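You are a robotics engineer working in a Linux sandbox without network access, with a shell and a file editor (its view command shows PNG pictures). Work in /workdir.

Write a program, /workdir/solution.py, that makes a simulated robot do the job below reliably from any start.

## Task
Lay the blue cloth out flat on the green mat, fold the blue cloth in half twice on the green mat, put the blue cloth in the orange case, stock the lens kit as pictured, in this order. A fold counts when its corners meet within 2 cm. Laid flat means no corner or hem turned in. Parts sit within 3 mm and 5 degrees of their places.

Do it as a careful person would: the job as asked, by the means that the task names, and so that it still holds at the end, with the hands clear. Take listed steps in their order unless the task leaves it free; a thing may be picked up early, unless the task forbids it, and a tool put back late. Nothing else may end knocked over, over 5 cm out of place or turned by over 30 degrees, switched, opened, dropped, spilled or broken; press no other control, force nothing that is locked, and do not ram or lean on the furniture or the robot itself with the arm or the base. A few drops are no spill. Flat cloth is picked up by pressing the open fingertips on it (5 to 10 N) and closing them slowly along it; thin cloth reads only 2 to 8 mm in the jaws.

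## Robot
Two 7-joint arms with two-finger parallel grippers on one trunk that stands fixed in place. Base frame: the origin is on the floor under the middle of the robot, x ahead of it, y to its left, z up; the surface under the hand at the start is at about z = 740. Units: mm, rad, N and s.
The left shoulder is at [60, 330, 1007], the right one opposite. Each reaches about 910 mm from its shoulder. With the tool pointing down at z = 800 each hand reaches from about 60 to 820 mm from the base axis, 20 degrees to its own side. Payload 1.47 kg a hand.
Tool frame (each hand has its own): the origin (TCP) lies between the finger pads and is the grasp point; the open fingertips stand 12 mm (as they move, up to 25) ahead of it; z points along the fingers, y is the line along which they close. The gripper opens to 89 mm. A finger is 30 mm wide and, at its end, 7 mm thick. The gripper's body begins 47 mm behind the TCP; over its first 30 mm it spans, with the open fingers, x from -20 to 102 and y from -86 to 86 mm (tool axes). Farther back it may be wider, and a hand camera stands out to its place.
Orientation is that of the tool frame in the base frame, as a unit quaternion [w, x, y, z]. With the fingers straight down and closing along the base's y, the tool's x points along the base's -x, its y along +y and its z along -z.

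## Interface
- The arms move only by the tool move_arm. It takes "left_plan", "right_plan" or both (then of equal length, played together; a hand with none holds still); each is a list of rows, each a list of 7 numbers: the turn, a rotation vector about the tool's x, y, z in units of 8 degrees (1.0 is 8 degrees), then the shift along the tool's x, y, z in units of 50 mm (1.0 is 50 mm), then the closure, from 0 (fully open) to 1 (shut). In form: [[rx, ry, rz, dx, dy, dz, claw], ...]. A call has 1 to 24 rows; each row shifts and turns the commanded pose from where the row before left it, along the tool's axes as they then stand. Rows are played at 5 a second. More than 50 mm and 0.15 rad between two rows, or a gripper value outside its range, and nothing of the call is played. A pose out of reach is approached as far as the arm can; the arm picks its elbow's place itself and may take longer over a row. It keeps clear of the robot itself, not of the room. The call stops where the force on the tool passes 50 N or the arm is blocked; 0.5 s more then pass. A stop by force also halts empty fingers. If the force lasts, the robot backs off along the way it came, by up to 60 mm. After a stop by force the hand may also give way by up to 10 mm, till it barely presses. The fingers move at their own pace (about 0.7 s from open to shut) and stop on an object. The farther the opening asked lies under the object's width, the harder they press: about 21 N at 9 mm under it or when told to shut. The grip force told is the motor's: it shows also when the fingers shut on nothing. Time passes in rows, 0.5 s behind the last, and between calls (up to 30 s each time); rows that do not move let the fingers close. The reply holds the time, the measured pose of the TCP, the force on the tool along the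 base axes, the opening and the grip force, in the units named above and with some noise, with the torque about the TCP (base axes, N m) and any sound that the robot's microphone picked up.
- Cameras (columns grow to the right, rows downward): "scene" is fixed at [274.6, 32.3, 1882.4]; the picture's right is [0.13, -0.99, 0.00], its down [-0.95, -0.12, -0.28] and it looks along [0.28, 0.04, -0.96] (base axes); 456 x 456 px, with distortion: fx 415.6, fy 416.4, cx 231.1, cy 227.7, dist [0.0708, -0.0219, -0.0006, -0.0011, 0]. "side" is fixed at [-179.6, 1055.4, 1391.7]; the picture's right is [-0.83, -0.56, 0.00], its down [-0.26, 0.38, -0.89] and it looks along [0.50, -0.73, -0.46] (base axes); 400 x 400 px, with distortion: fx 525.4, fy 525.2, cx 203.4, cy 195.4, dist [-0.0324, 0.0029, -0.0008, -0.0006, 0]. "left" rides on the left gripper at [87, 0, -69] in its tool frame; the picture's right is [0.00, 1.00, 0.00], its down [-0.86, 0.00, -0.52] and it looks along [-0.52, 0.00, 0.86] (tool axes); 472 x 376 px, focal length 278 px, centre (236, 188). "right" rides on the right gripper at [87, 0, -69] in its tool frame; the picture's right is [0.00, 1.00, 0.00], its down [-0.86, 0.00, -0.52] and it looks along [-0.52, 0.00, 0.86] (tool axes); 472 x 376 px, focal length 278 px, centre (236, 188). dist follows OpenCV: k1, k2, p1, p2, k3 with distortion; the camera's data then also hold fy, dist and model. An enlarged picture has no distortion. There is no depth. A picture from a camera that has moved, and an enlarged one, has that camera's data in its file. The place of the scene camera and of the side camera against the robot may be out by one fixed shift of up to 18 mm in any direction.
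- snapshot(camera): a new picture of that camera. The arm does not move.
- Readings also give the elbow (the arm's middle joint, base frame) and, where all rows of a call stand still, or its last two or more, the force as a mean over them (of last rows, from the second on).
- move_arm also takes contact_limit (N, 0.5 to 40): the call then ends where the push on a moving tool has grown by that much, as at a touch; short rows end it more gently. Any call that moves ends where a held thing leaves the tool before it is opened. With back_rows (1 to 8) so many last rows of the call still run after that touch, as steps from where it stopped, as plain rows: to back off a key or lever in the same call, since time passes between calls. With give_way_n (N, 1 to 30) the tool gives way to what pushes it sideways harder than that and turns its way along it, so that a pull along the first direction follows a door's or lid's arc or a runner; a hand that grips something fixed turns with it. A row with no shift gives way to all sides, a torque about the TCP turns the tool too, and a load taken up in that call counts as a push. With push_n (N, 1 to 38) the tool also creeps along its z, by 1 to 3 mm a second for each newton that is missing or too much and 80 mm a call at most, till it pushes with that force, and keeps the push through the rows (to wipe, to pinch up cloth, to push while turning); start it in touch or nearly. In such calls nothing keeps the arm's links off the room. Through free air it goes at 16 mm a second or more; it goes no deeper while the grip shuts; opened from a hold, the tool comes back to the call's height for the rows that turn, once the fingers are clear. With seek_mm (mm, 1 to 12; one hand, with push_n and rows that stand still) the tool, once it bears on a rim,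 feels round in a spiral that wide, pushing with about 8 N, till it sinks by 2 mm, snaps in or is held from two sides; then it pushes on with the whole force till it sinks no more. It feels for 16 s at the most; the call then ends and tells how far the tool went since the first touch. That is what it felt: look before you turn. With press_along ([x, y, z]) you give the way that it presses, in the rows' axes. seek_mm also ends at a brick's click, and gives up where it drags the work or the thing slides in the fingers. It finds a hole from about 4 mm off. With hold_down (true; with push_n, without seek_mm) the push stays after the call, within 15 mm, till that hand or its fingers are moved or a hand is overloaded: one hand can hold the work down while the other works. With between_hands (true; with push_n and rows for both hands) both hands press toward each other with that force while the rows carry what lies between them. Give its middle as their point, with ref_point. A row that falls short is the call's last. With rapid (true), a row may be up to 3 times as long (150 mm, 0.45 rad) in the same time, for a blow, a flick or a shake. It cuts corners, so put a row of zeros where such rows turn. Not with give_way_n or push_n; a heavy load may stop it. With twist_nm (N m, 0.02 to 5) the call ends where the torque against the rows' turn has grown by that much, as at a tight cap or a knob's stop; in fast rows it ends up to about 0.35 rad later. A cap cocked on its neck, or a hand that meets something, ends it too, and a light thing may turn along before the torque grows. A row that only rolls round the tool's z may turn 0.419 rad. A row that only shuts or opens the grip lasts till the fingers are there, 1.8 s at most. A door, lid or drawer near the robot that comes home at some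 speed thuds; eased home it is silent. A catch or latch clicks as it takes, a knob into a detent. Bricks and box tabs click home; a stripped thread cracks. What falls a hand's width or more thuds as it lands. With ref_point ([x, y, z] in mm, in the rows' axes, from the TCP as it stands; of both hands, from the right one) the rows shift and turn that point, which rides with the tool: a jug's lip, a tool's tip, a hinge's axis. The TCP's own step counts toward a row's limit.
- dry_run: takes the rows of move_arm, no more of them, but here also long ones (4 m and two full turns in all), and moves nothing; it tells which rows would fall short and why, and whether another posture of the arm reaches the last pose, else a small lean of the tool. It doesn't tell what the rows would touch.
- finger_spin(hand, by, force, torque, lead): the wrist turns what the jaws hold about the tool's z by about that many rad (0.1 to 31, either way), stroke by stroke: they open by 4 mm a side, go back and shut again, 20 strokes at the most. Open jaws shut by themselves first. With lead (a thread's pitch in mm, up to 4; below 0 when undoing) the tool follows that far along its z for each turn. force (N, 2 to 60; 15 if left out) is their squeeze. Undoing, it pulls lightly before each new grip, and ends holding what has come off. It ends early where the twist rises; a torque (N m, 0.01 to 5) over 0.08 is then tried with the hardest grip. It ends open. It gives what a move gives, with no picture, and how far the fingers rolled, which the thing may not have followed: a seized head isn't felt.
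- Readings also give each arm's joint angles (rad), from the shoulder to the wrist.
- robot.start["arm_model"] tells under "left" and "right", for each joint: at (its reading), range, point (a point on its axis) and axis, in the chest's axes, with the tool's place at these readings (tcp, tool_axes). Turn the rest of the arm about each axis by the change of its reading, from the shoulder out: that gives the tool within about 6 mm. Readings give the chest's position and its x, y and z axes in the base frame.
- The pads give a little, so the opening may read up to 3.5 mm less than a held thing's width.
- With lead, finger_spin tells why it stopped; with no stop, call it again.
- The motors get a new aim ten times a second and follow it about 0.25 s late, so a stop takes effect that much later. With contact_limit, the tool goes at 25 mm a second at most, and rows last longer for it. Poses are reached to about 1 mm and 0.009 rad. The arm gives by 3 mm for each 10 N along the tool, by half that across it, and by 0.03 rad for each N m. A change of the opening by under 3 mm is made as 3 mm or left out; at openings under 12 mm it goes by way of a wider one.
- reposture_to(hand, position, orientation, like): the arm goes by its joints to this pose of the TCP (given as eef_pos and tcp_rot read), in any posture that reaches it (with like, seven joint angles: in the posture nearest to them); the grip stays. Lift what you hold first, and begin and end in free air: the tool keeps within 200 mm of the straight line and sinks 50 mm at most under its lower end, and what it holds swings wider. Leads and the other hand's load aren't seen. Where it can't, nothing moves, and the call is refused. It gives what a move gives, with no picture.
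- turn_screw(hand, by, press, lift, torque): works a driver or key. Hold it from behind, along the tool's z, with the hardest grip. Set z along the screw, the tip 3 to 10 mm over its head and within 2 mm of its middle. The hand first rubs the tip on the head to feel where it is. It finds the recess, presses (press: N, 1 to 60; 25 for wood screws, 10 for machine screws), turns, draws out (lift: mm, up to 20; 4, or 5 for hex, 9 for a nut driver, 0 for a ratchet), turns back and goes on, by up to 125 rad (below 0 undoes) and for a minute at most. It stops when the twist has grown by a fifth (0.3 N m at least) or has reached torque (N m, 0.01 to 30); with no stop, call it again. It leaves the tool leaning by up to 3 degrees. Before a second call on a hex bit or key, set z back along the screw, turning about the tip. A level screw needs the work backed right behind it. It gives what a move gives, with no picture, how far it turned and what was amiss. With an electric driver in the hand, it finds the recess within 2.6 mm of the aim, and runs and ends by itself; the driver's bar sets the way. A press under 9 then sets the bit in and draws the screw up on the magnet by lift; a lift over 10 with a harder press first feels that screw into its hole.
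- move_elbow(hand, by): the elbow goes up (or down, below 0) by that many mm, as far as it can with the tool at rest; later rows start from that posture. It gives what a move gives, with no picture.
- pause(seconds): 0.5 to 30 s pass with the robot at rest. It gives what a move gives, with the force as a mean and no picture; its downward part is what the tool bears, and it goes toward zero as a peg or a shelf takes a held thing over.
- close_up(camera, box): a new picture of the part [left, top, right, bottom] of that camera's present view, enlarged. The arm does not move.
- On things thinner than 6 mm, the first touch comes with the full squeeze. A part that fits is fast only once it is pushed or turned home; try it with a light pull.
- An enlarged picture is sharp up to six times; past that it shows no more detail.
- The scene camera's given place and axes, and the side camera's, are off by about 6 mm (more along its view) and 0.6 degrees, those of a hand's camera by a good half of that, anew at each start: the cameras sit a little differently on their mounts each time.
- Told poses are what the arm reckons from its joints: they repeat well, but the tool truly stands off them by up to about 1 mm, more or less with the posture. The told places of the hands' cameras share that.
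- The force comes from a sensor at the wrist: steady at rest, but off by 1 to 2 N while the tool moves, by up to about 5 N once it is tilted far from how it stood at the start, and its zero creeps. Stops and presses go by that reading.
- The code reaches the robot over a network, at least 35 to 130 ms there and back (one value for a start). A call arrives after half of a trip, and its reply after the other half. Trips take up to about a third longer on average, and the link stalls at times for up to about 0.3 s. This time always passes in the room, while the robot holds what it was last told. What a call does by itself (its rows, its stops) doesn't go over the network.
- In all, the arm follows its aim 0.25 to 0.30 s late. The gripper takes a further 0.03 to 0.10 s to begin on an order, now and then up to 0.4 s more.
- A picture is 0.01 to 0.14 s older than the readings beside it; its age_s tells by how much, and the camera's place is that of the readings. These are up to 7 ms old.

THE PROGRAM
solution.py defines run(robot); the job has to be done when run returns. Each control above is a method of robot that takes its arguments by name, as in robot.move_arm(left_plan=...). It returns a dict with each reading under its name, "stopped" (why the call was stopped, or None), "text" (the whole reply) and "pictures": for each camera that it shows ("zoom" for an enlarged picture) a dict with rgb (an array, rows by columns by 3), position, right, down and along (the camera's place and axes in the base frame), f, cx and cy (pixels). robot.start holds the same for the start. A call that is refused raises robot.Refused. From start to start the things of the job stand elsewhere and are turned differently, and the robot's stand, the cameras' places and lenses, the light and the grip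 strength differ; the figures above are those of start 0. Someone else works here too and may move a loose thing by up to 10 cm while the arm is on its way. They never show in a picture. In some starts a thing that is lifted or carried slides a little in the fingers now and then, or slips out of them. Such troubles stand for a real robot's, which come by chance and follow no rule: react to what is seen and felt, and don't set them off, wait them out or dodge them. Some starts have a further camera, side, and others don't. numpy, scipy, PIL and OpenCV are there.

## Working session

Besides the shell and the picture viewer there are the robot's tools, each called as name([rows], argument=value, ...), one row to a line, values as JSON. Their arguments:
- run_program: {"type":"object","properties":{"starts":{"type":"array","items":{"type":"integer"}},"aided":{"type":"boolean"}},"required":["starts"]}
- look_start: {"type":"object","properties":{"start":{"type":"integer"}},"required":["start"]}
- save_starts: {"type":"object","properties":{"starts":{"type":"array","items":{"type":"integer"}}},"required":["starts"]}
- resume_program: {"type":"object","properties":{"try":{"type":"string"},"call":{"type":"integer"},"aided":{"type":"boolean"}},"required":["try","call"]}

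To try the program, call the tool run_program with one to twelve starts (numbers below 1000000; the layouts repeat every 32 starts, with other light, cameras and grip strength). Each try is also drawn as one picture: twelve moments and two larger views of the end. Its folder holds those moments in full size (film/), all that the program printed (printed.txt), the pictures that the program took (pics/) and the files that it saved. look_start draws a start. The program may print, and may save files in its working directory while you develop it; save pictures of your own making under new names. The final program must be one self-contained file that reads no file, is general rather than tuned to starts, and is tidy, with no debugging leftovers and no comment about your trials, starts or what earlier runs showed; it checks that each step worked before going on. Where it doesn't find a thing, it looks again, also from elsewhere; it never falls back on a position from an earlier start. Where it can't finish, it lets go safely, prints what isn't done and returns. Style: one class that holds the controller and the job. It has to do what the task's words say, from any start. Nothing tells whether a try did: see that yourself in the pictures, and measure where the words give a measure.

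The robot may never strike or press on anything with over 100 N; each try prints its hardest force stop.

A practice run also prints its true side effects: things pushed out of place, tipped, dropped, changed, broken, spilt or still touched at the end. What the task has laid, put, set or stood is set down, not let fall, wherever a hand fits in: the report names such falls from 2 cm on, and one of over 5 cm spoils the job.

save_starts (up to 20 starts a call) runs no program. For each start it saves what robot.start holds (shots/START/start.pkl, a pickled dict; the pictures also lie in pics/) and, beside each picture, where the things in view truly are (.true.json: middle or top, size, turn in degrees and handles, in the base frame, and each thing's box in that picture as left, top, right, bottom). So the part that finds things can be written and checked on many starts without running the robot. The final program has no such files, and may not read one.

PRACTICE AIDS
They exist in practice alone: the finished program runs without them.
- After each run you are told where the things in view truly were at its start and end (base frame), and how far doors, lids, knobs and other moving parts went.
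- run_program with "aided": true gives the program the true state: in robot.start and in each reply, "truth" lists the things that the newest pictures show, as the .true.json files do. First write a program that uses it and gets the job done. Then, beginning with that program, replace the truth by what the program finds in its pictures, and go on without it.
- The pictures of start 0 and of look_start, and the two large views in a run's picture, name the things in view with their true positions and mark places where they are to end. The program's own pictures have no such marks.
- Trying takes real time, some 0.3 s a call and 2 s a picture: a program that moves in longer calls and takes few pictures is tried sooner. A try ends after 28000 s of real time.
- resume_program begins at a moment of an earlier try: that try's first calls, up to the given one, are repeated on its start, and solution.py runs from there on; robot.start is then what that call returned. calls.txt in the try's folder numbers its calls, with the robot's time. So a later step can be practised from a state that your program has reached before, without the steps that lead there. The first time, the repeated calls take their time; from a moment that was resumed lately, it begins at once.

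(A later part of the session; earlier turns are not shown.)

```bash
cd /workdir && ls && wc -l src/*.py tools/dev.py tools/exp_full.py && cat tools/mk.sh && cat tools/exp_full.py && cat tools/dev.py
```

```text
exp.py
pics
runs
shots
solution.py
src
src_077
src_089
src_092
src_094
src_095
src_099
src_102
start0
tools
view
   339 src/a_head.py
   198 src/b_cloth.py
   174 src/c_kit.py
   161 src/e_job.py
   182 src/f_look.py
   259 src/g_parts.py
   319 src/h_cloth.py
   242 src/i_fold.py
   131 tools/dev.py
     4 tools/exp_full.py
  2009 total
#!/bin/bash
cd /workdir; cat src/[a-y]_*.py tools/dev.py tools/lib.py ${1:-exp.py} > solution.py; python3 -c "import ast;ast.parse(open('solution.py').read())"
def run(robot):
    j=dev(robot); j.zooms=0; j.limit=1500
    def f(): j.run(); verdict(j)
    guarded(j,f)


# ---- development harness
import time as _time
np.set_printoptions(precision=1,suppress=True,linewidth=220)
def _rect(c,size,yaw): return Frame(np.array(c[:2],float),yaw).corners(size[0]/2,size[1]/2)
class Dev(Job):
    def __init__(s,robot):
        super().__init__(robot); s.f=open('log.txt','w'); s.T={}; s.n=0; s.shots=0; s.t0=_time.time(); s.upd(robot.start)
        if 'left_eef_pos' not in s.state: s.act('pause',seconds=.5)
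        for h in HANDS:
            if s.width(h)<12: s.opening[h]=0
            elif s.width(h)<85: s.opening[h]=s.width(h)
    def upd(s,r):
        for x in r.get('truth',[]) or []: s.T[x['name']]=x
    def log(s,*a): print(*a,file=s.f,flush=True)
    def act(s,control,**k):
        r=super().act(control,**k); s.n+=1; s.upd(r)
        import sys; fr=sys._getframe(1); names=[]
        while fr and len(names)<9:
            if fr.f_code.co_name not in('<lambda>','play','travel','act','run','<module>','<listcomp>','<dictcomp>') and 'self' in fr.f_locals and isinstance(fr.f_locals['self'],Job): names.append(fr.f_code.co_name)
            fr=fr.f_back
        if control=='pause': pass
        elif 'left_eef_pos' in r:
            hs=[h for h in HANDS if h+'_plan' in k or k.get('hand')==h]
            s.log(s.n,'t%.0f'%r['time'],'<'.join(names[:3]),*['%s%s F%s w%.1f q%s'%(h[0].upper(),np.round(np.r_[tip_of(s.pose(h))-[0,0,740],s.pose(h)[3:]]).astype(int).tolist(),np.round(r[h+'_contact_force']).astype(int).tolist(),r[h+'_width'],np.round(r[h+'_joint angles'],1)[[0,1,2,4,6]].tolist()) for h in hs],(r['stopped'] or '')[:100],*__import__('re').findall(r'[^\n.]*short[^\n]{0,140}',r['text'])[:1])
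        else:
            c=[x for x in r.get('truth',[]) or [] if x['name']=='blue cloth']
            s.log(s.n,control,*([np.array(c[0]['own_corners']).astype(int).tolist(),c[0]['lies_open'],c[0]['top_z']] if c else []))
        return r
    def sink(s,part,yaw,tilt):
        t=s.T[part.name]; g=s.pose('right')[:3]+13*s.axes('right')[:,2]; c=s.T['lens kit case']; F=Frame(g[:2],yaw)
        s.log('## inhand',part.name,F.local(t['centre']),'z %.1f'%(t['foot_top_z'][0]+part.grip_height-g[2]),'tilt',t['tilt'],'hole err',F.local(s.hole(part))-F.local(Frame(np.array(c['centre'][:2]),c['yaw']).at(HOLE_ROW,part.hole)))
        n=s.n
        try: super().sink(part,yaw,tilt)
        finally: s.taps.append((s.n-n)//2); s.log('## taps',(s.n-n)//2)
    taps=[]
    story=[]
    def tell(s,t): s.log('## TELL',t); s.story.append('!')
    def note(s,*a):
        if isinstance(a[0],str) and a[0] in [p.name for p in PARTS]: t=s.T.get(a[0]); a=a+(('TRUE',t['centre'],t['tilt'],t['yaw']) if t else ())
        elif isinstance(a[0],str): s.story.append('%s%d'%(a[0][0],a[1])+''.join('/%.0f'%x for x in a[2:]))
        s.log('## note',*[round(x,2) if isinstance(x,float) else x for x in a])
    def look_at_cloth(s):
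        if s.state['time']>getattr(s,'limit',1e9): raise TimeoutError
        cl=super().look_at_cloth(); t=s.T.get('blue cloth')
        if t:
            g=tgaps(s); b=cl.box(); s.last=(t['lies_open'],g)
            s.log('## LOOK open %.2f gaps'%t['lies_open'],g,'sides',sides(cl),'gap %.0f'%gaps(border(b,30),cl.outline).max(),'area %.2f'%(cl.area/9e4),'top',t['top_z']-740)
            s.story.append('%d'%(t['lies_open']*100) if g[1]>45 else '[%d]'%g[1] if g[-1]>70 else '[[%d]]'%g[-1])
            if g[1]<45:
                F=cl.frame(s.SLANT); C=np.array(t['own_corners']); s.log('## corners',np.round(np.c_[F.local(C),C[:,2]-740]).astype(int).tolist(),F,'case',s.compartment().local(F.centre))
            if g[1]<45: s.keep('fold',cl=cl.outline,truth=dict(t),pics=s.zoomed(cl) if g[-1]<70 else None)
        else:
            b=cl.box(); G=gaps(border(b,30),cl.outline).max(); S=sorted(sides(cl)); s.log('## LOOK sides',S,'gap %.0f'%G,'area %.2f'%(cl.area/9e4))
            s.story.append('[%dx%d,%d]'%(*S,G) if 135<S[0]<170 and G<35 else '%d'%(cl.area/900))
        return cl
    def rel(s,F):
        r=rel(s,F); s.story.append(r)
        if getattr(s,'pics',0): side(s)
        return r
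    def zoomed(s,cl):
        if not getattr(s,'zooms',0): return None
        out=[]; c=np.array(s.T['blue cloth']['own_corners']).mean(0); mid=cl.box().mean(0); hand='left' if mid[1]>max(s.case.centre[1]+110,-150) else 'right'
        def grab(box): p=s.shoot(hand,box); out.append(dict({k:p[k] for k in ('rgb','position','right','down','along','f','cx','cy')},cam=s.cameras[hand]))
        def box(point,h,half):
            lens=s.robot.start['pictures'][hand]; half=np.array(half); size=np.array(lens['rgb'].shape[1::-1])
            ray=(([*point,TABLE+h]-s.pose(hand)[:3])@s.axes(hand)-CAMERA_IN_TOOL)@CAMERA_AXES; m=np.clip(size/2+lens['f']*ray[:2]/ray[2],half,size-half); return [*(m-half),*(m+half)]
        try:
            o=unit(c[:2]-mid); s.opening[hand]=89; yaw=nearest(bearing(-o),azimuth(hand,c))
            s.travel({hand:s.way_to(hand,camera_pose(mid+30*o,260,yaw,24))},45); grab(box(mid,6,(130,104))); grab(box(c[:2]-15*o,6,(50,40)))
            s.travel({hand:s.way_to(hand,camera_pose(c[:2]+60*o,190,yaw,35))},45); grab(box(c[:2]-15*o,6,(60,48)))
        except Exception as e: s.log('## zoom',repr(e))
        return out
    kept=[]
    def keep(s,name,**k):
        import pickle; s.kept.append((name,s.n,k)); pickle.dump(s.kept,open('kept.pkl','wb'))
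    def save(s,name,im): s.shots+=1; cv2.imwrite('v%02d_%d_%s.jpg'%(s.shots,s.n,name),im)
    def show(s,cl,name):
        im=cl.plan.rgb[:,:,::-1].copy(); im=np.clip(im*(150/max(np.percentile(im,90),1)),0,255).astype(np.uint8)
        P=lambda p:tuple(int(round(v)) for v in cl.plan.pixels(p))
        if 'blue cloth' in s.T:
            for t in s.T['blue cloth']['own_corners']: cv2.circle(im,P(t),6,(255,255,255),1)
        if s.work: cv2.polylines(im,[np.array([P(p) for p in s.work.corners(150,150)])],True,(90,90,90),1)
        H,W=im.shape[:2]; im=np.ascontiguousarray(im.transpose(1,0,2)[::-1,::-1])
        if 'blue cloth' in s.T: cv2.putText(im,'%.2f'%s.T['blue cloth']['lies_open'],(5,W-10),cv2.FONT_HERSHEY_SIMPLEX,1,(255,255,255),2)
        s.save(name,im)
    def true_layout(s):
        T=s.T; m=T['green mat']; M=_rect(m['top'],m['size'],m['yaw']); c=T['lens kit case']; s.case=Frame(np.array(c['centre'][:2]),c['yaw'])
        s.front,s.right_edge,s.left_edge=M[:,0].min(),M[:,1].min(),M[:,1].max()
        l=T.get('leaflet',{'centre':[m['top'][0]+205,m['top'][1]-200],'size':[420,193],'yaw':-90})
        s.obstacles=np.vstack([border(_rect(l['centre'],l['size'],l['yaw']),30),border(s.case.corners(*CASE_HALF),20)])
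        s.parts={p:np.array(T[p.name]['centre'][:2]) for p in PARTS if p.name in T}
        s.work=s.choose_work_place(); s.brink=s.choose_brink(); s.log('work',s.work,s.brink)
_dev=[]
_init=Cloth.__init__
def _traced(self,*a,**k):
    _init(self,*a,**k)
    if _dev:
        import sys; _dev[0].show(self,sys._getframe(2).f_code.co_name[:12])
Cloth.__init__=_traced
def dev(robot):
    j=Dev(robot); _dev.append(j); return j
def resumed(robot):
    j=dev(robot); j.cameras={h:(np.zeros(6),np.array([92.,120,95])) for h in HANDS}; j.act('snapshot',camera='scene'); j.true_layout()
    for h in HANDS: robot.start.setdefault('pictures',{}).setdefault(h,j.act('snapshot',camera=h)['pictures'][h])
    return j

def _story(name,letter):
    old=getattr(Job,name)
    def new(s,*a,**k):
        if hasattr(s,'story'): s.story.append(letter); s.log('## '+name)
        return old(s,*a,**k)
    setattr(Job,name,new)
for _n,_l in dict(draw_out='D',lay_away='A',lay_toward='T',drag='g',stretch='x',widen='W',fold_once='F',fold_again='G',put_in_case='C',take_easy_posture='e',set_down='m',seat='s',stand_up='U').items(): _story(_n,_l)
def guarded(j,f):
    try: f()
    except Exception as e:
        import traceback; j.log(traceback.format_exc()); j.story.append(repr(e))
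    print(' '.join(j.story),'%.0fs'%(_time.time()-j.t0))
def verdict(j):
    j.park(*HANDS); j.act('snapshot',camera='scene'); c=j.T['lens kit case']; C=Frame(np.array(c['centre'][:2]),c['yaw'])
    R=[(np.round(C.local(j.T[p.name]['centre'])-[HOLE_ROW,p.hole]).astype(int).tolist(),int(j.T[p.name]['foot_top_z'][0]-740),j.T[p.name]['tilt']) for p in PARTS if p.name in j.T]; j.log('## parts',R)
    j.story.append('ok%d/%d gap%d t%d'%(sum(np.hypot(*a)<3.1 and z<7 and t<5 for a,z,t in R),len(R),tgaps(j)[-1],j.state['time']))

_hang=Job.hang
def _hang2(s,st):
    r=_hang(s,st)
    if getattr(s,'peek',0): s.act('snapshot',camera='scene')
    return r
Job.hang=_hang2
```

```bash
cd /workdir && cat src/a_head.py src/e_job.py
```

```text
"""Lay the cloth flat, fold it twice, put it in the case and stock the lens kit.

Lengths are in mm and angles in degrees, in the robot's base frame. A hand's pose is the array
[x, y, z, yaw, tilt, roll]: yaw is the bearing of the tool's x axis (the camera's side), tilt leans
the fingers toward that side, and roll leans them to the left of it.
"""
from contextlib import suppress
from copy import copy
from dataclasses import dataclass
from functools import partial

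import cv2
import numpy as np
from scipy.interpolate import CubicHermiteSpline
from scipy.ndimage import gaussian_filter1d, map_coordinates
from scipy.optimize import least_squares
from scipy.spatial import KDTree
from scipy.spatial.transform import Rotation

HANDS = ("left", "right")
SIDE = {"left": 1, "right": -1}
SHOULDER = {"left": np.array([60.0, 330.0, 1007.0]), "right": np.array([60.0, -330.0, 1007.0])}
CAMERA_IN_TOOL = np.array([87.0, 0.0, -69.0])
CAMERA_AXES = Rotation.from_euler("ZX", [90, -31.2], degrees=True).as_matrix()
FINGER_ROW = 242
FULL_OPENING = 89.0
TABLE = 740.0
CLOTH_SIDE = 300.0
HEM_LENGTH = 293.0
TRAIL = 114.0
NEAR, FAR = -1, 1


class Trouble(Exception):
    """A step did not work out."""


# ---------------------------------------------------------------------------------- geometry

def unit(v):
    return np.asarray(v, float) / np.linalg.norm(v)


def heading(angle):
    return np.array([np.cos(np.radians(angle)), np.sin(np.radians(angle))])


def bearing(v):
    return float(np.degrees(np.arctan2(v[1], v[0])))


def nearest(angle, target, period=360.0):
    """The angle that is equivalent to `angle` and nearest to `target`."""
    return target + (angle - target + period / 2) % period - period / 2


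def perp(v):
    return np.array([-v[1], v[0]])


def dist(a, b):
    return float(np.linalg.norm(np.asarray(a)[:2] - np.asarray(b)[:2]))


def gaps(points, others):
    """The distance from each point to the nearest of the others."""
    return KDTree(others).query(points)[0]


def grid(middle, spans, steps):
    axes = [m + np.arange(-span, span + step / 2, step) for m, span, step in zip(middle, spans, steps)]
    return np.stack(np.meshgrid(*axes), -1).reshape(-1, len(axes))


def border(polygon, count):
    """That many points along each side of a polygon."""
    return np.concatenate([np.linspace(a, b, count, endpoint=False) for a, b in zip(polygon, np.roll(polygon, -1, 0))])


@dataclass
class Frame:
    """A place on the table with a direction."""
    centre: np.ndarray
    angle: float

    @property
    def ahead(self):
        return heading(self.angle)

    @property
    def left(self):
        return heading(self.angle + 90)

    def at(self, ahead, left):
        return self.centre + np.multiply.outer(ahead, self.ahead) + np.multiply.outer(left, self.left)

    def local(self, points):
        return (np.asarray(points, float)[..., :2] - self.centre) @ np.column_stack([self.ahead, self.left])

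    def corners(self, ahead, left):
        return np.array([self.at(i * ahead, j * left) for i, j in ((-1, -1), (1, -1), (1, 1), (-1, 1))])

    def outside(self, points, ahead, left):
        """How far points lie outside a rectangle round this place; below zero they lie inside."""
        beyond = np.abs(self.local(points)) - [ahead, left]
        return np.linalg.norm(np.maximum(beyond, 0), axis=-1) + np.minimum(beyond.max(-1), 0)


def trailing(start, goal):
    """The places through which a hitch takes what trails behind it from one place to another without a skid."""
    tails = [place.at(-TRAIL, 0) for place in (start, goal)]
    track = CubicHermiteSpline([0, 1], tails, [0.8 * dist(*tails) * place.ahead for place in (start, goal)])
    places = [start]
    for share in np.linspace(0, 1, 400):
        angle = nearest(bearing(track(share, 1)), places[-1].angle)
        place = Frame(track(share) + TRAIL * heading(angle), angle)
        if dist(place.centre, places[-1].centre) > 11 or share == 1:
            places.append(place)
    return places


def azimuth(hand, point):
    return bearing(np.asarray(point)[:2] - SHOULDER[hand][:2])


def tool_axes(yaw, tilt, roll=0.0):
    return Rotation.from_euler("ZXY", [yaw, roll, -tilt], degrees=True).as_matrix() * [1, -1, -1]


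def tool_angles(axes):
    yaw, roll, pitch = Rotation.from_matrix(axes * [1, -1, -1]).as_euler("ZXY", degrees=True)
    return yaw, -pitch, roll


def tip_in_tool(tilt):
    """Where the shut fingertips pinch: a leaning finger stands on its heel."""
    return np.array([-12.0 * np.clip(tilt / 8.0, -1, 1), 0.0, 25.0])


def tip_pose(point, height, yaw, tilt=0.0, roll=0.0):
    """The pose that puts the shut fingertips `height` above a point of the table."""
    tip = np.array([point[0], point[1], TABLE + height])
    return np.array([*(tip - tool_axes(yaw, tilt, roll) @ tip_in_tool(tilt)), yaw, tilt, roll])


def grip_pose(point, height, yaw, tilt):
    """The pose that puts the middle of the pads `height` above a point of the table."""
    return np.array([*([point[0], point[1], TABLE + height] - 13.0 * tool_axes(yaw, tilt)[:, 2]), yaw, tilt, 0.0])


def rolled_pose(point, height, facing, lean, turn):
    """The pose for shut fingertips that lean toward `facing` and are rolled about themselves by `turn`."""
    axes = tool_axes(facing, lean) @ Rotation.from_euler("z", -turn, degrees=True).as_matrix()
    return np.array([*([point[0], point[1], TABLE + height] - 25.0 * axes[:, 2]), *tool_angles(axes)])


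def lifted(pose, height):
    return pose + [0, 0, height, 0, 0, 0]


def tip_of(pose):
    return pose[:3] + tool_axes(*pose[3:]) @ tip_in_tool(pose[4])


def camera_pose(point, height, yaw, tilt):
    """The pose that puts the hand's camera `height` above a point of the table."""
    eye = np.array([point[0], point[1], TABLE + height])
    return np.array([*(eye - tool_axes(yaw, tilt) @ CAMERA_IN_TOOL), yaw, tilt, 0.0])


def reach_margin(hand, pose):
    """How much farther the arm could stretch at this pose."""
    z = tool_axes(*pose[3:])[:, 2]
    flange = pose[:3] - 247.0 * z - SHOULDER[hand]
    along = flange @ z
    return 649.0 - np.hypot(np.linalg.norm(flange - along * z) - 76.0, along)


def within_reach(hand, pose):
    """A pose with the same fingertips, leant away from the shoulder if the reach asks for it."""
    tip, outward = tip_of(pose), heading(azimuth(hand, pose) - pose[3])
    for _ in range(14):
        if reach_margin(hand, pose) > 10:
            break
        pose = tip_pose(tip, tip[2] - TABLE, pose[3], *(pose[4:] + 2 * outward))
    return pose


# ---------------------------------------------------------------------------------- pictures

class View:
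    """A picture with its camera.

    `mount` is the camera's true shift and turn from its told place, in its own axes, and `green`
    is the colour in which it sees the mat.
    """

    def __init__(self, picture, mount=np.zeros(6), green=np.full(3, 128.0)):
        self.rgb, self.green = picture["rgb"], green
        axes = Rotation.from_matrix(np.column_stack([picture["right"], picture["down"], picture["along"]]))
        self.eye = picture["position"] + axes.apply(mount[:3])
        self.axes = (axes * Rotation.from_rotvec(mount[3:], degrees=True)).as_matrix()
        self.focal = float(picture["f"])
        self.centre = np.array([picture["cx"], picture["cy"]], float) - 0.5

    def project(self, points):
        local = (np.asarray(points, float) - self.eye) @ self.axes
        return local[..., :2] / np.maximum(local[..., 2:], 1.0) * self.focal + self.centre

    def on_level(self, pixels, z):
        """Where the rays through these pixels meet the level z."""
        flat = (np.asarray(pixels, float) - self.centre) / self.focal
        rays = np.concatenate([flat, np.ones_like(flat[..., :1])], -1) @ self.axes.T
        return self.eye[:2] + rays[..., :2] * (z - self.eye[2]) / np.minimum(rays[..., 2:], -1e-3)

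    def shows(self, pixels):
        return ((pixels >= 1) & (pixels <= np.array(self.rgb.shape[1::-1]) - 2)).all(-1)

    def without_fingers(self):
        """The same view with the open fingers painted over in the mat's colour."""
        view = copy(self)
        view.rgb = self.rgb.copy()
        view.rgb[FINGER_ROW - 12:, :145] = view.rgb[FINGER_ROW - 12:, -145:] = self.green
        return view

    def plan(self, middle, half, z=TABLE + 1, step=1.0):
        """The picture redrawn as a map of the level z."""
        origin = np.round(np.asarray(middle)[:2] - half)
        xs, ys = (o + np.arange(0, 2 * h, step) for o, h in zip(origin, np.broadcast_to(half, 2)))
        x, y = np.meshgrid(xs, ys)
        pixels = self.project(np.stack([x, y, np.full_like(x, z)], -1)).astype(np.float32)
        rgb = cv2.remap(self.rgb, pixels[..., 0], pixels[..., 1], cv2.INTER_LINEAR)
        return Plan(rgb, self.shows(pixels), origin, step, self.green)

    def likeliest(self, outlines):
        """The index of the outline whose strokes have most contrast across them."""
        middles, normals = crossings(self.project(outlines))
        light = np.log(cv2.GaussianBlur(self.rgb.astype(np.float32), (0, 0), 0.8) + 8)
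        contrast = np.abs(sample(light, middles + 3 * normals) - sample(light, middles - 3 * normals)).mean(-1)
        return np.argmax(np.minimum(contrast, 0.7).mean(1))

    def fit(self, outline, guess, spread, reaches):
        """Adjust the parameters of an outline till its strokes lie on edges of the picture.

        Returns the parameters and the share of the strokes in view that found an edge.
        """
        image, found = cv2.GaussianBlur(self.rgb.astype(np.float32), (0, 0), 0.8), np.array(guess, float)
        for reach in reaches:
            middles, normals = crossings(self.project(outline(found)))
            offsets = np.arange(-reach, reach + 0.1, 0.125)
            probes = middles[:, None] + offsets[:, None] * normals[:, None]
            change = np.linalg.norm(sample(image, probes + normals[:, None]) - sample(image, probes - normals[:, None]), axis=2)
            best = np.argmax(gaussian_filter1d(change, 3, axis=1) * (1 - 0.3 * (offsets / reach) ** 2), 1)
            edges, seen = middles + offsets[best, None] * normals, self.shows(middles)
            weights = seen * np.clip(change.max(1) / 12 - 0.3, 0, 1)

            def misses(parameters):
                return ((self.project(outline(parameters)).mean(1) - edges) * normals).sum(1)

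            found = least_squares(lambda parameters: np.r_[weights * misses(parameters) / (reach / 5), (parameters - guess) / spread],
                                  found, loss="cauchy", x_scale=spread).x
        return found, ((np.abs(misses(found)) < reach / 2) & (weights > 0.2)).sum() / max(seen.sum(), 1)


def sample(image, pixels):
    """The picture's values at pixels of any shape."""
    layers = np.moveaxis(np.atleast_3d(image), -1, 0)
    return np.stack([map_coordinates(layer, [pixels[..., 1], pixels[..., 0]], order=1, mode="nearest") for layer in layers], -1)


def mean_over(layer, zone):
    """The mean of a layer over a zone round each pixel."""
    return cv2.filter2D(layer.astype(np.float32), -1, (zone / zone.sum()).astype(np.float32))


def strokes(points):
    return np.stack([points[:-1], points[1:]], 1)


def crossings(ends):
    """The middles of strokes in a picture, and the directions across them."""
    normals = (ends[..., 1, :] - ends[..., 0, :]) @ [[0, 1], [-1, 0]]
    return ends.mean(-2), normals / np.linalg.norm(normals, axis=-1, keepdims=True)


def circle(centre, z, radius, count=48):
    rim = np.asarray(centre)[:2] + radius * heading(np.linspace(0, 360, count + 1)).T
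    return np.column_stack([rim, np.full(count + 1, z)])


@dataclass
class Plan:
    """A map of a level: columns run along x and rows along y."""
    rgb: np.ndarray
    seen: np.ndarray
    origin: np.ndarray
    step: float
    green: np.ndarray

    def match(self, *colours):
        """How well each pixel has one of these colours, from 0 to 1."""
        r, g, b = np.moveaxis(np.log((cv2.GaussianBlur(self.rgb.astype(np.float32), (0, 0), 0.7) + 4) / (self.green + 4)), -1, 0)
        tones = np.stack([r - g, b - g, (r + g + b) / 3], -1)
        miss = np.min([np.linalg.norm((tones - tone) / leeway, axis=-1) for tone, leeway in colours], 0)
        return (np.clip(3.2 - 2 * miss, 0, 1) * self.seen).astype(np.float32)

    def mean_round(self, layer, outer, inner=-1.0):
        """The mean of a layer over a disc or a ring round each pixel."""
        span = np.arange(-int(outer / self.step), int(outer / self.step) + 1) * self.step
        radius = np.hypot(*np.meshgrid(span, span))
        return mean_over(layer, (radius <= outer) & (radius > inner))

    def patches(self, mask, least):
        """The connected patches of a mask that cover at least that area, largest first."""
        count, labels, stats, _ = cv2.connectedComponentsWithStats(mask.astype(np.uint8))
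        return [labels == label for label in 1 + np.argsort(-stats[1:, 4]) if stats[label, 4] * self.step ** 2 >= least]

    def points(self, mask):
        return self.world(np.argwhere(mask)[:, ::-1])

    def peak(self, score, possible=None):
        """The point with the highest score, among those that `possible` allows, and that score."""
        points = self.points(np.ones_like(self.seen))
        score = score.ravel() * (possible(points) if possible else 1)
        return points[np.argmax(score)], float(score.max())

    def inside(self, polygon):
        corners = np.round(self.pixels(polygon)).astype(np.int32)
        return cv2.fillPoly(np.zeros(self.seen.shape, np.uint8), [corners], 1) > 0

    def world(self, pixels):
        return self.origin + self.step * np.asarray(pixels, float)

    def pixels(self, points):
        return (np.asarray(points, float)[..., :2] - self.origin) / self.step

    def sample(self, layer, points):
        at = np.round(self.pixels(points)).astype(int)
        return layer[np.clip(at[..., 1], 0, layer.shape[0] - 1), np.clip(at[..., 0], 0, layer.shape[1] - 1)]


# ---------------------------------------------------------------------------------- the job

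class Job:
    """Controls the two arms and does the job with them."""

    PARKED = {"left": np.array([400.0, 480.0, 1060.0, 20.0, 0.0, 0.0]), "right": np.array([380.0, -330.0, 1060.0, 20.0, 0.0, 0.0])}
    EASY_POSTURE = [0.0, -0.3, 0.0, 2.0, 0.0, 1.4, 0.0]
    PINCH_SPAN = 50.0
    BUNCHED = 3.4
    BOTH_HEMS = (1.95, 3.3)
    ALL_LAYERS = 2.15
    HEM = 9.0
    TOE_LEAN = 33.0
    TOE_SPAN = 80.0
    SLANT = -16.0
    OVERHANG = 24.0
    BITE = 45.0
    TOW_HEIGHT = 80.0
    CRAB = 12.0
    CLOSE = 240.0
    LEAN_APART = {"left": -8.0, "right": 22.0}

    def __init__(self, robot):
        self.robot = robot
        self.state = robot.start
        self.opening = {hand: FULL_OPENING for hand in HANDS}
        self.cameras, self.parts, self.fallen = {}, {}, {}
        self.empty_places, self.mishaps = [], dict.fromkeys(PARTS, 0)
        self.front = self.right_edge = self.left_edge = self.obstacles = None
        self.case = self.work = self.brink = self.cloth_place = self.spine_side = None
        self.free_side = NEAR
        self.stretched = None
        self.chance = np.random.default_rng(0)

    # ------------------------------------------------------------------------------ moving

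    def act(self, control, **arguments):
        try:
            reply = getattr(self.robot, control)(**arguments)
        except self.robot.Refused as refusal:
            raise Trouble(f"{control} was refused ({refusal})") from None
        if "left_eef_pos" in reply:
            self.state = reply
        return reply

    def tell(self, text):
        print(text)

    def note(self, *things):
        pass

    def axes(self, hand):
        return Rotation.from_quat(np.roll(self.state[hand + "_tcp_rot"], -1)).as_matrix()

    def pose(self, hand):
        position, (yaw, tilt, roll) = self.state[hand + "_eef_pos"], tool_angles(self.axes(hand))
        return np.array([*position, nearest(yaw, azimuth(hand, position)), tilt, roll])

    def width(self, hand):
        return self.state[hand + "_width"]

    def row(self, hand, turn=(0, 0, 0), shift=(0, 0, 0)):
        closure = np.clip(1 - self.opening[hand] / FULL_OPENING, 0, 1)
        return [*map(float, np.divide(turn, np.radians(8))), *map(float, np.divide(shift, 50)), float(closure)]

    def play(self, rows, **options):
        """Play the hands' rows together; tell why they were stopped, if they were."""
        for first in range(0, len(next(iter(rows.values()))), 24):
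            plans = {hand + "_plan": rows[hand][first:first + 24] for hand in rows}
            stopped = self.act("move_arm", **plans, **options)["stopped"]
            if stopped:
                return stopped
        return None

    def travel(self, ways, step, **options):
        """Take the hands along straight lines through their lists of poses."""
        here = {hand: self.pose(hand) for hand in ways}
        last = {hand: (here[hand][:3], self.axes(hand)) for hand in ways}
        rows = {hand: [] for hand in ways}
        for goals in zip(*ways.values()):
            legs = {hand: goal - here[hand] for hand, goal in zip(ways, goals)}
            count = int(max(max(np.linalg.norm(leg[:3]) / step, np.linalg.norm(leg[3:]) / 7.5) for leg in legs.values())) + 1
            for hand, leg in legs.items():
                for pose in here[hand] + np.outer(np.arange(1, count + 1) / count, leg):
                    (position, axes), new_axes = last[hand], tool_axes(*pose[3:])
                    turn = Rotation.from_matrix(axes.T @ new_axes).as_rotvec()
                    rows[hand].append(self.row(hand, turn, axes.T @ (pose[:3] - position)))
                    last[hand] = pose[:3], new_axes
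                here[hand] = here[hand] + leg
        return self.play(rows, **options)

    def move(self, step=45.0, within=15.0, **ways):
        """Move through free air, and make sure that the hands arrive."""
        ways = {hand: np.atleast_2d(way) for hand, way in ways.items()}
        stopped = self.travel(ways, step)
        if stopped:
            raise Trouble(stopped)
        for hand, way in ways.items():
            if np.linalg.norm(self.pose(hand)[:3] - way[-1, :3]) > within:
                raise Trouble(f"the {hand} hand did not get to {way[-1, :3].round()}")

    def feel(self, hand, pose, force, step=10.0):
        """Move toward a pose until something pushes back; tell whether something did."""
        return self.travel({hand: [pose]}, step, contact_limit=force) is not None

    def raised(self, hand, height):
        """The hand's pose with its fingertips at least that high above the table."""
        return self.above(hand, self.pose(hand), height)

    @staticmethod
    def above(hand, pose, height):
        """A pose raised to at least that height, and leant outward if the reach asks for it."""
        return within_reach(hand, lifted(pose, max(TABLE + height - tip_of(pose)[2], 0)))

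    def way_to(self, hand, pose, height=130.0):
        """Up, across and down to a pose."""
        return [self.raised(hand, height), self.above(hand, pose, height), pose]

    def set_jaws(self, **openings):
        self.opening.update(openings)
        self.play({hand: [self.row(hand)] for hand in openings})

    def step_aside(self, hand):
        """Take a hand up and a little to its own side, as far as it gets."""
        self.travel({hand: [self.pose(hand) + [0, 40 * SIDE[hand], 40, 0, 0, 0]]}, 20)

    def wound_up(self, hand):
        """Whether the arm has worked its way into a posture in which a shoulder joint nears its end."""
        return np.abs(self.state[hand + "_joint angles"])[[0, 2]].max() > 1.8

    def park(self, *hands):
        for hand in hands:
            try:
                if dist(self.pose(hand), self.PARKED[hand]) > 20:
                    self.move(**{hand: self.way_to(hand, self.PARKED[hand])})
            except Trouble:
                self.take_easy_posture(hand)
            if self.wound_up(hand):
                self.take_easy_posture(hand)

    def take_easy_posture(self, hand):
        """Park an arm in a posture that leaves every joint room to move."""
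        pose = self.PARKED[hand]
        orientation = np.roll(Rotation.from_matrix(tool_axes(*pose[3:])).as_quat(), 1)
        self.act("reposture_to", hand=hand, position=pose[:3].tolist(), orientation=orientation.tolist(),
                 like=self.EASY_POSTURE)

    @staticmethod
    def lean_for(hand, yaw, *points, height=0.0):
        """The least tilt with which the hand reaches all these points, and the reach left over."""
        margins = {tilt: min(reach_margin(hand, tip_pose(point, height, yaw, tilt)) for point in points)
                   for tilt in (0, 10, 15, 20, 25, 30, 35, 40, -10, -15, -20)}
        tilt = next((tilt for tilt in margins if margins[tilt] >= 25), max(margins, key=margins.get))
        return tilt, margins[tilt]

    def reaching(self, hand, point, height, yaw):
        """The pose for the fingertips above a point, leaning as much as the reach asks for."""
        return tip_pose(point, height, yaw, self.lean_for(hand, yaw, point, height=height)[0])
```

```bash
cd /workdir && cat src/h_cloth.py
```

```text
    # ------------------------------------------------------------------------------ holding cloth

    def look_at_cloth(self):
        """The whole cloth as seen from above. It is sought first where it was left."""
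        places = [self.cloth_place, self.work.centre, self.case.centre, self.work.at(0, 250), self.case.centre - [200, 0]]
        for _ in range(7):
            place = places.pop(0)
            hand, other = HANDS if place[1] > max(self.case.centre[1] + 110, -150) else HANDS[::-1]
            self.park(other)
            try:
                cloth = self.see_cloth(self.look_down(hand, place, 580, self.work.angle), place, 330)
            except Trouble:
                places.append(place)
                continue
            self.cloth_place = cloth.box().mean(0)
            if not cloth.cut_off or dist(place, self.cloth_place) < 20:
                return cloth
            places.insert(0, self.cloth_place)
        raise Trouble("the cloth is not to be seen")

    def cloth_below(self, hand):
        """The cloth as a hovering hand sees it round its fingertips."""
        return self.see_cloth(self.picture(hand), tip_of(self.pose(hand)), 220)

    def holds_cloth(self, hand):
        return 0.7 < self.width(hand) < 30 and self.opening[hand] == 0

    def check_hold(self, *hands):
        for hand in hands:
            if not self.holds_cloth(hand):
                raise Trouble(f"the {hand} hand does not hold the cloth")

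    def touch_down(self, clear, poses):
        """Bring the fingertips down at these poses till they touch, from that height on gently."""
        self.move(**{hand: self.way_to(hand, lifted(pose, clear)) for hand, pose in poses.items()})
        for hand, pose in poses.items():
            if not self.feel(hand, lifted(pose, -14), 2.5):
                raise Trouble("the fingers did not meet the table")

    def pinch(self, span=PINCH_SPAN, clear=20.0, drift=(0, 0), **poses):
        """Press the open fingertips on the cloth at these poses and gather it between them, drifting meanwhile."""
        self.opening.update({hand: span for hand in poses})
        self.touch_down(clear, poses)
        for _ in range(3):
            if max(tip_of(self.pose(hand))[2] for hand in poses) > TABLE + 5:
                self.play({hand: [self.row(hand)] * 3 for hand in poses}, push_n=7)
        rows = {hand: [self.row(hand)] * 2 for hand in poses}
        for opening in np.linspace(span, 0, 10)[1:]:
            for hand in poses:
                self.opening[hand] = opening
                rows[hand].append(self.row(hand, shift=[*drift, 0] @ self.axes(hand) / 9))
        self.play({hand: rows[hand] + [self.row(hand)] * 2 for hand in poses}, push_n=7)
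        for _ in range(2):
            if max(map(self.width, poses)) > 14:
                self.play({hand: [self.row(hand)] * 3 for hand in poses}, push_n=7)
        self.move(step=15, **{hand: self.raised(hand, 25) for hand in poses})
        self.check_hold(*poses)

    def can_pinch(self, point):
        """Whether the fingers have level ground round a point: on the mat, or on the floor of the case."""
        return point[0] > self.front + 28 and (self.case.outside(point, *CASE_HALF) > 38 or self.compartment().outside(point, 58, 58) < 0)

    def least_tilts(self, span):
        """How much the hands have to lean apart with their fingertips that far from each other."""
        return {hand: tilt * (span < self.CLOSE) for hand, tilt in self.LEAN_APART.items()}

    def edge_pose(self, hand, point, along, inward, least_tilt, span=PINCH_SPAN):
        """The pose for a pinch that makes a tuck along the hem, just beyond a point of it."""
        point = point + 18 * along + (self.HEM + span / 2) * inward
        yaw = nearest(bearing(along), self.work.angle + 90, 180)
        tilt, margin = self.lean_for(hand, yaw, point)
        if margin < 8 or not self.can_pinch(point):
            raise Trouble(f"the hem is out of the {hand} hand's reach")
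        return tip_pose(point, 0, yaw, max(tilt, least_tilt, key=abs))

    def carry(self, frame, sides, stations, step):
        """Take the hands abreast through stations (ahead, height, roll) of a place."""
        def poses(hand, tilt):
            return [tip_pose(frame.at(ahead, sides[hand]), height, frame.angle + 90, tilt, roll) for ahead, height, roll in stations]

        tilts = self.least_tilts(sides["left"] - sides["right"])
        tilts["right"] = max(np.arange(np.clip(self.pose("right")[4], tilts["right"], 40), 41, 2),
                             key=lambda tilt: min(20, *(reach_margin("right", pose) for pose in poses("right", tilt))))
        self.move(step=step, **{hand: [within_reach(hand, pose) for pose in poses(hand, tilts[hand])] for hand in HANDS})
        self.check_hold(*sides)

    def hang(self, stations):
        """Lift the cloth by both hands and draw it taut between them; tell where they then are."""
        right, span = -122, dist(*(tip_of(self.pose(hand)) for hand in HANDS))
        self.carry(self.work, {"right": right, "left": right + max(span - 30, 175)}, stations, 30)
        pose = self.pose("left")
        pose[:2] += (right + 400 - self.work.local(tip_of(pose))[1]) * self.work.left
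        self.feel("left", pose, 2.5)
        self.check_hold(*HANDS)
        return {"right": right, "left": self.work.local(tip_of(self.pose("left")))[1] - 5}

    def shake(self):
        """Flap the hanging cloth, so that what clings to it falls free."""
        swings = [35, 35, -35, -35, 35, 35, -35, -35, 0, 0, 0]
        self.play({hand: [self.row(hand, shift=[*swing * self.work.ahead, 0] @ self.axes(hand)) for swing in swings] for hand in HANDS})
        self.check_hold(*HANDS)

    def lay_away(self):
        """Hang the cloth and lay it down away from the robot, so that its free edge lies near."""
        sides = self.hang([(-90, 300, 0), (-245, 300, 0)])
        self.note("span", sides["left"] - sides["right"], self.width("left"), self.width("right"))
        self.shake()
        self.carry(self.work, sides, [(-245, 280, 0), (-100, 210, 0), (115, 25, 0)], 25)
        self.free_side = NEAR

    def lay_toward(self):
        """Hang the cloth and lay it down toward the robot, so that its free edge lies far."""
        sides = self.hang([(-40, 280, -15), (130, 280, -35)])
        self.carry(self.work, sides, [(130, 255, -35), (40, 215, -35), (-110, 70, -20), (-160, 35, 0)], 20)
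        self.free_side = FAR

    def slide(self, strokes_by_hand, back=0):
        """Press the shut fingertips on the cloth and slide its top layer, first that far the other way.

        A stroke is a point, a shift and a yaw.
        """
        points = [point for point, _, _ in strokes_by_hand.values()]
        tilts = self.least_tilts(dist(*points) if len(points) > 1 else np.inf)
        poses = {hand: tip_pose(point, 0, yaw, max(self.lean_for(hand, yaw, point, point + shift)[0], tilts[hand], key=abs))
                 for hand, (point, shift, yaw) in strokes_by_hand.items()}
        self.opening.update({hand: 0 for hand in poses})
        self.touch_down(25, poses)
        rows = {hand: [self.row(hand)] * 2 for hand in poses}
        for share in (-1, 1) if back else (1,):
            legs = {hand: share * back * unit(shift) + max(share, 0) * shift for hand, (_, shift, _) in strokes_by_hand.items()}
            steps = int(max(map(np.linalg.norm, legs.values())) / 9) + 2
            for hand, leg in legs.items():
                rows[hand] += [self.row(hand, shift=[*leg / steps, 0] @ self.axes(hand))] * steps + [self.row(hand)]
        self.play(rows, push_n=3)
        self.move(**{hand: self.raised(hand, 130) for hand in poses})

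    def drag(self, cloth, side):
        """Slide the spread cloth by two corners; this pulls out ridges and tucks behind them."""
        work = self.work
        length = np.clip(CLOTH_SIDE / 2 - np.max(work.local(cloth.outline)[:, 0] * side), 65, 140)
        outwards = {hand: side * work.ahead + left * work.left for hand, left in SIDE.items()}
        points = {hand: cloth.farthest(outward) - 20 * outward for hand, outward in outwards.items()}
        if side == NEAR:
            length = min(length, min(point[0] for point in points.values()) - self.front - 28)
        if length > 25:
            self.slide({hand: (points[hand], length * (side * work.ahead + 0.04 * left * work.left), work.angle + 90)
                        for hand, left in SIDE.items()})

    def widen(self, ends):
        """Slide the two ends of the free hem apart; this pulls out the pleats that cross it."""
        along, lack = unit(ends["left"] - ends["right"]), HEM_LENGTH - dist(*ends.values())
        self.slide({hand: (ends[hand] - 16 * left * along + 16 * self.free_side * perp(along), share * lack * left * along, self.work.angle + 90)
                    for (hand, left), share in zip(SIDE.items(), (0.6, 0.5))})

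    def stretch(self, tips, square):
        """Slide the corner that lies worst, and the one opposite, out to where they belong."""
        worst = np.argmax(np.linalg.norm(square - tips, axis=1))
        pair, strokes_by_hand = sorted([worst, (worst + 2) % 4], key=lambda index: -square[index] @ self.work.left), {}
        for hand, index in zip(HANDS, pair):
            outward = unit(square[index] - square.mean(0))
            yaw = nearest(bearing(outward) + 90, azimuth(hand, tips[index]), 180)
            strokes_by_hand[hand] = tips[index] - 16 * outward, square[index] - tips[index] + 3 * outward, yaw
        self.slide(strokes_by_hand)

    def unroll(self, edge, inward, lack, depth):
        """Rub the spread cloth in from near a point of its edge and out again. What was curled under there stays behind."""
        hand, other = HANDS if self.work.local(edge)[1] > -20 else HANDS[::-1]
        self.park(other)
        self.note("unroll", lack)
        yaw = nearest(bearing(inward) + 90, azimuth(hand, edge), 180)
        self.slide({hand: (edge + depth * inward, -(3 + lack / 2) * inward, yaw)}, back=min(25 + lack, 55))

    def smooth(self, cloth, goes):
        """Pull a corner out that lacks cloth; where that did not help or does not fit, unroll the edge."""
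        tips, square = cloth.flat_corners(self.work.angle)
        tip, corner = max(zip(tips, square), key=lambda pair: dist(*pair))
        dents, stretched, self.stretched = cloth.dents(square), self.stretched, None
        sharp = dist(tip, corner) < 9 or cloth.breadth(tip, unit(corner - square.mean(0))) < 33
        if not dents or dist(tip, corner) > 5 and sharp and (stretched is None or dist(stretched, corner) > 60):
            self.stretched = corner
            return self.stretch(tips, square)
        for dent in dents[:2]:
            self.unroll(*dent, depth=(9, 9, 26)[goes % 3])

    def slip_off(self, *hands):
        """Open the leaning fingers a little and draw them back off the cloth."""
        self.set_jaws(**{hand: 24 for hand in hands})
        self.move(step=15, **{hand: self.pose(hand) - [*45 * self.axes(hand)[:, 2], 0, 0, 0] for hand in hands})

    def put_cloth_down(self):
        """Lay whatever the hands hold of the cloth on the mat, let go, and lift the hands clear."""
        work, holding = self.work, [hand for hand in HANDS if self.holds_cloth(hand)]
        crowded = self.state.get("stopped") or "other arm" in self.state.get("text", "")
        if any(tip_of(self.pose(hand))[2] > TABLE + 45 for hand in holding):
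            hand, other = HANDS if "left" in holding else HANDS[::-1]
            self.set_jaws(**{other: FULL_OPENING})
            self.step_aside(other)
            self.park(other)
            stations = [(-130, 400), (-110, 280), (70, 20)]
            self.move(step=30, **{hand: [self.raised(hand, 350)] + [self.reaching(hand, work.at(ahead, 0), height, work.angle + 45)
                                                                    for ahead, height in stations]})
            self.cloth_place, holding = work.centre, [hand]
        if holding:
            self.set_jaws(**{hand: self.PINCH_SPAN + 15 for hand in holding})
        if crowded:
            self.step_aside("right")
        low = [hand for hand in HANDS if tip_of(self.pose(hand))[2] < TABLE + 120]
        if low:
            self.move(**{hand: self.raised(hand, 130) for hand in low})
        self.opening.update({hand: FULL_OPENING for hand in HANDS})

    def free_hands(self):
        """Put the cloth down. Where the arms cannot lay it out, they just lower it."""
        try:
            self.put_cloth_down()
        except Trouble as trouble:
            self.tell(f"Putting the cloth down: {trouble}.")
            self.withdraw()

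    # ------------------------------------------------------------------------------ laying flat

    def take_anywhere(self, hand, cloth):
        """Lift the cloth, by its likeliest corner if the hand can get at that."""
        grips = [(corner.doubt, corner.point + np.clip(corner.clean - 18, 34, 46) * corner.inward, corner.inward)
                 for corner in cloth.corners]
        grips += [(20 + depth / 10, point + depth * inward, inward)
                  for depth in (30, 60) for point, inward in map(cloth.along_outline, cloth.outline[::45])]
        for doubt, point, inward in sorted(grips, key=lambda grip: grip[0] + self.chance.uniform(0, 1)):
            yaw = nearest(bearing(inward) + 90, azimuth(hand, point) + 30 * SIDE[hand], 180)
            tilt, margin = self.lean_for(hand, yaw, point)
            if margin > 10 and self.can_pinch(point):
                self.note("doubt", doubt)
                self.pinch(clear=60, **{hand: tip_pose(point, 0, yaw, tilt)})
                return self.move(step=35, **{hand: self.raised(hand, 110)})
        raise Trouble("the cloth is out of reach")

    def draw_out(self, cloth):
        """Hang the cloth from the left hand and lay it out in a line. What hung lowest, a corner, trails last."""
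        work = self.work
        self.park("right")
        self.take_anywhere("left", cloth)
        stations = [(-80, -40, 310, 0), (-120, -175, 435, 0), (-115, -165, 400, 0), (60, 235, 25, -10)]
        way = [within_reach("left", tip_pose(work.at(ahead, side), height, work.angle + 60, tilt))
               for ahead, side, height, tilt in stations]
        self.move(step=35, left=way[:2])
        self.check_hold("left")
        self.move(step=25, left=way[2:])
        self.check_hold("left")

    def take_tail(self, cloth, tip):
        """Pinch the drawn out cloth with the right hand, close to its trailing tip."""
        points, depths = cloth.inner_points()
        away, yaw = np.linalg.norm(points - tip, axis=1), self.work.angle + 66
        for point in points[np.argsort(away + 9 * np.maximum(away - 34, 0) - 4 * np.minimum(depths, 25))[:200]]:
            tilt, margin = self.lean_for("right", yaw, point) if self.can_pinch(point) else (0, 0)
            if margin > 10:
                return self.pinch(clear=35, right=tip_pose(point, 0, yaw, max(tilt, 22)))
        raise Trouble("the cloth is out of reach")

    def unfurl(self, cloth):
        """Take what hangs lowest with one hand after the other, till they hold neighbouring corners and the cloth falls open."""
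        work = self.work
        self.draw_out(cloth)
        held = tip_of(self.pose("left"))[:2]
        cloth = self.see_cloth(self.look_from("right", work.at(-90, -110), 360, work.at(-50, -10)), work.at(-40, 0), 250)
        tip = max(cloth.outline, key=lambda point: dist(point, held))
        self.note("length", dist(tip, held), self.width("left"))
        if dist(tip, held) < 240:
            self.cloth_place = (tip + held) / 2
            return
        self.take_tail(cloth, tip)
        for regrips_left in (1, 0):
            self.lay_away()
            self.set_jaws(left=self.PINCH_SPAN + 15)
            cloth = self.see_cloth(self.look_down("left", work.at(-20, 40), 520, work.angle), work.centre, 300)
            self.note("area", cloth.area / 900)
            held, tip = tip_of(self.pose("right"))[:2], cloth.farthest(0.2 * work.left - work.ahead)
            if (cloth.is_spread() or cloth.free_hem(work.angle, NEAR) or not regrips_left
                    or self.width("right") > self.BUNCHED or not 205 < dist(tip, held) < 310):
                return
            along = unit(held - tip)
            self.note("P", 0)
            self.pinch(44, 30, left=self.edge_pose("left", tip, along, perp(along), 0, 44))

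    def lay_anew(self, ends):
        """Take the cloth by the ends of its free edge and lay it down from the other side."""
        side = self.free_side
        along, tilts = unit(ends["left"] - ends["right"]), self.least_tilts(dist(*ends.values()) - 36)
        self.pinch(**{hand: self.edge_pose(hand, ends[hand], -left * along, side * perp(along), tilts[hand])
                      for hand, left in SIDE.items()})
        (self.lay_toward if side == NEAR else self.lay_away)()
        self.opening.update({hand: FULL_OPENING for hand in HANDS})
        self.move(step=10, **{hand: within_reach(hand, self.pose(hand) + [*(30 * side * self.work.ahead), 0, 0, 0, 0]) for hand in HANDS})

    def open_cloth(self, cloth, done):
        """One go at opening the cloth further. `done` names the goes since it was last gathered up; tell this one's name."""
        work, last = self.work, done[-1] if done else None
        self.cloth_place = work.centre
        ends = cloth.free_hem(work.angle, self.free_side)
        if self.case.outside(cloth.centre, *CASE_HALF) < 20:
            self.park("left")
            self.take_anywhere("right", cloth)
            return "gathered"
        if last == "stuck" or done.count("laid") > 3 or not (ends or cloth.is_spread()):
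            self.unfurl(cloth)
            return "gathered"
        if cloth.is_spread() and (last == "laid" or cloth.outline[:, 0].min() < self.front + 5):
            self.drag(cloth, self.free_side if last == "laid" else FAR)
            return "dragged"
        if (cloth.area > 0.8 * CLOTH_SIDE ** 2 and done[-7:] != ["smoothed"] * 7
                and dist(cloth.centre, work.centre) < 90 and self.lies_on_mat(cloth)):
            self.smooth(cloth, done.count("smoothed"))
            return "smoothed"
        if ends and dist(*ends.values()) < 262 and last != "widened" and all(map(self.can_pinch, ends.values())):
            self.widen(ends)
            return "widened"
        self.lay_anew(ends or cloth.side_corners(cloth.frame(work.angle), self.free_side))
        return "laid"
```

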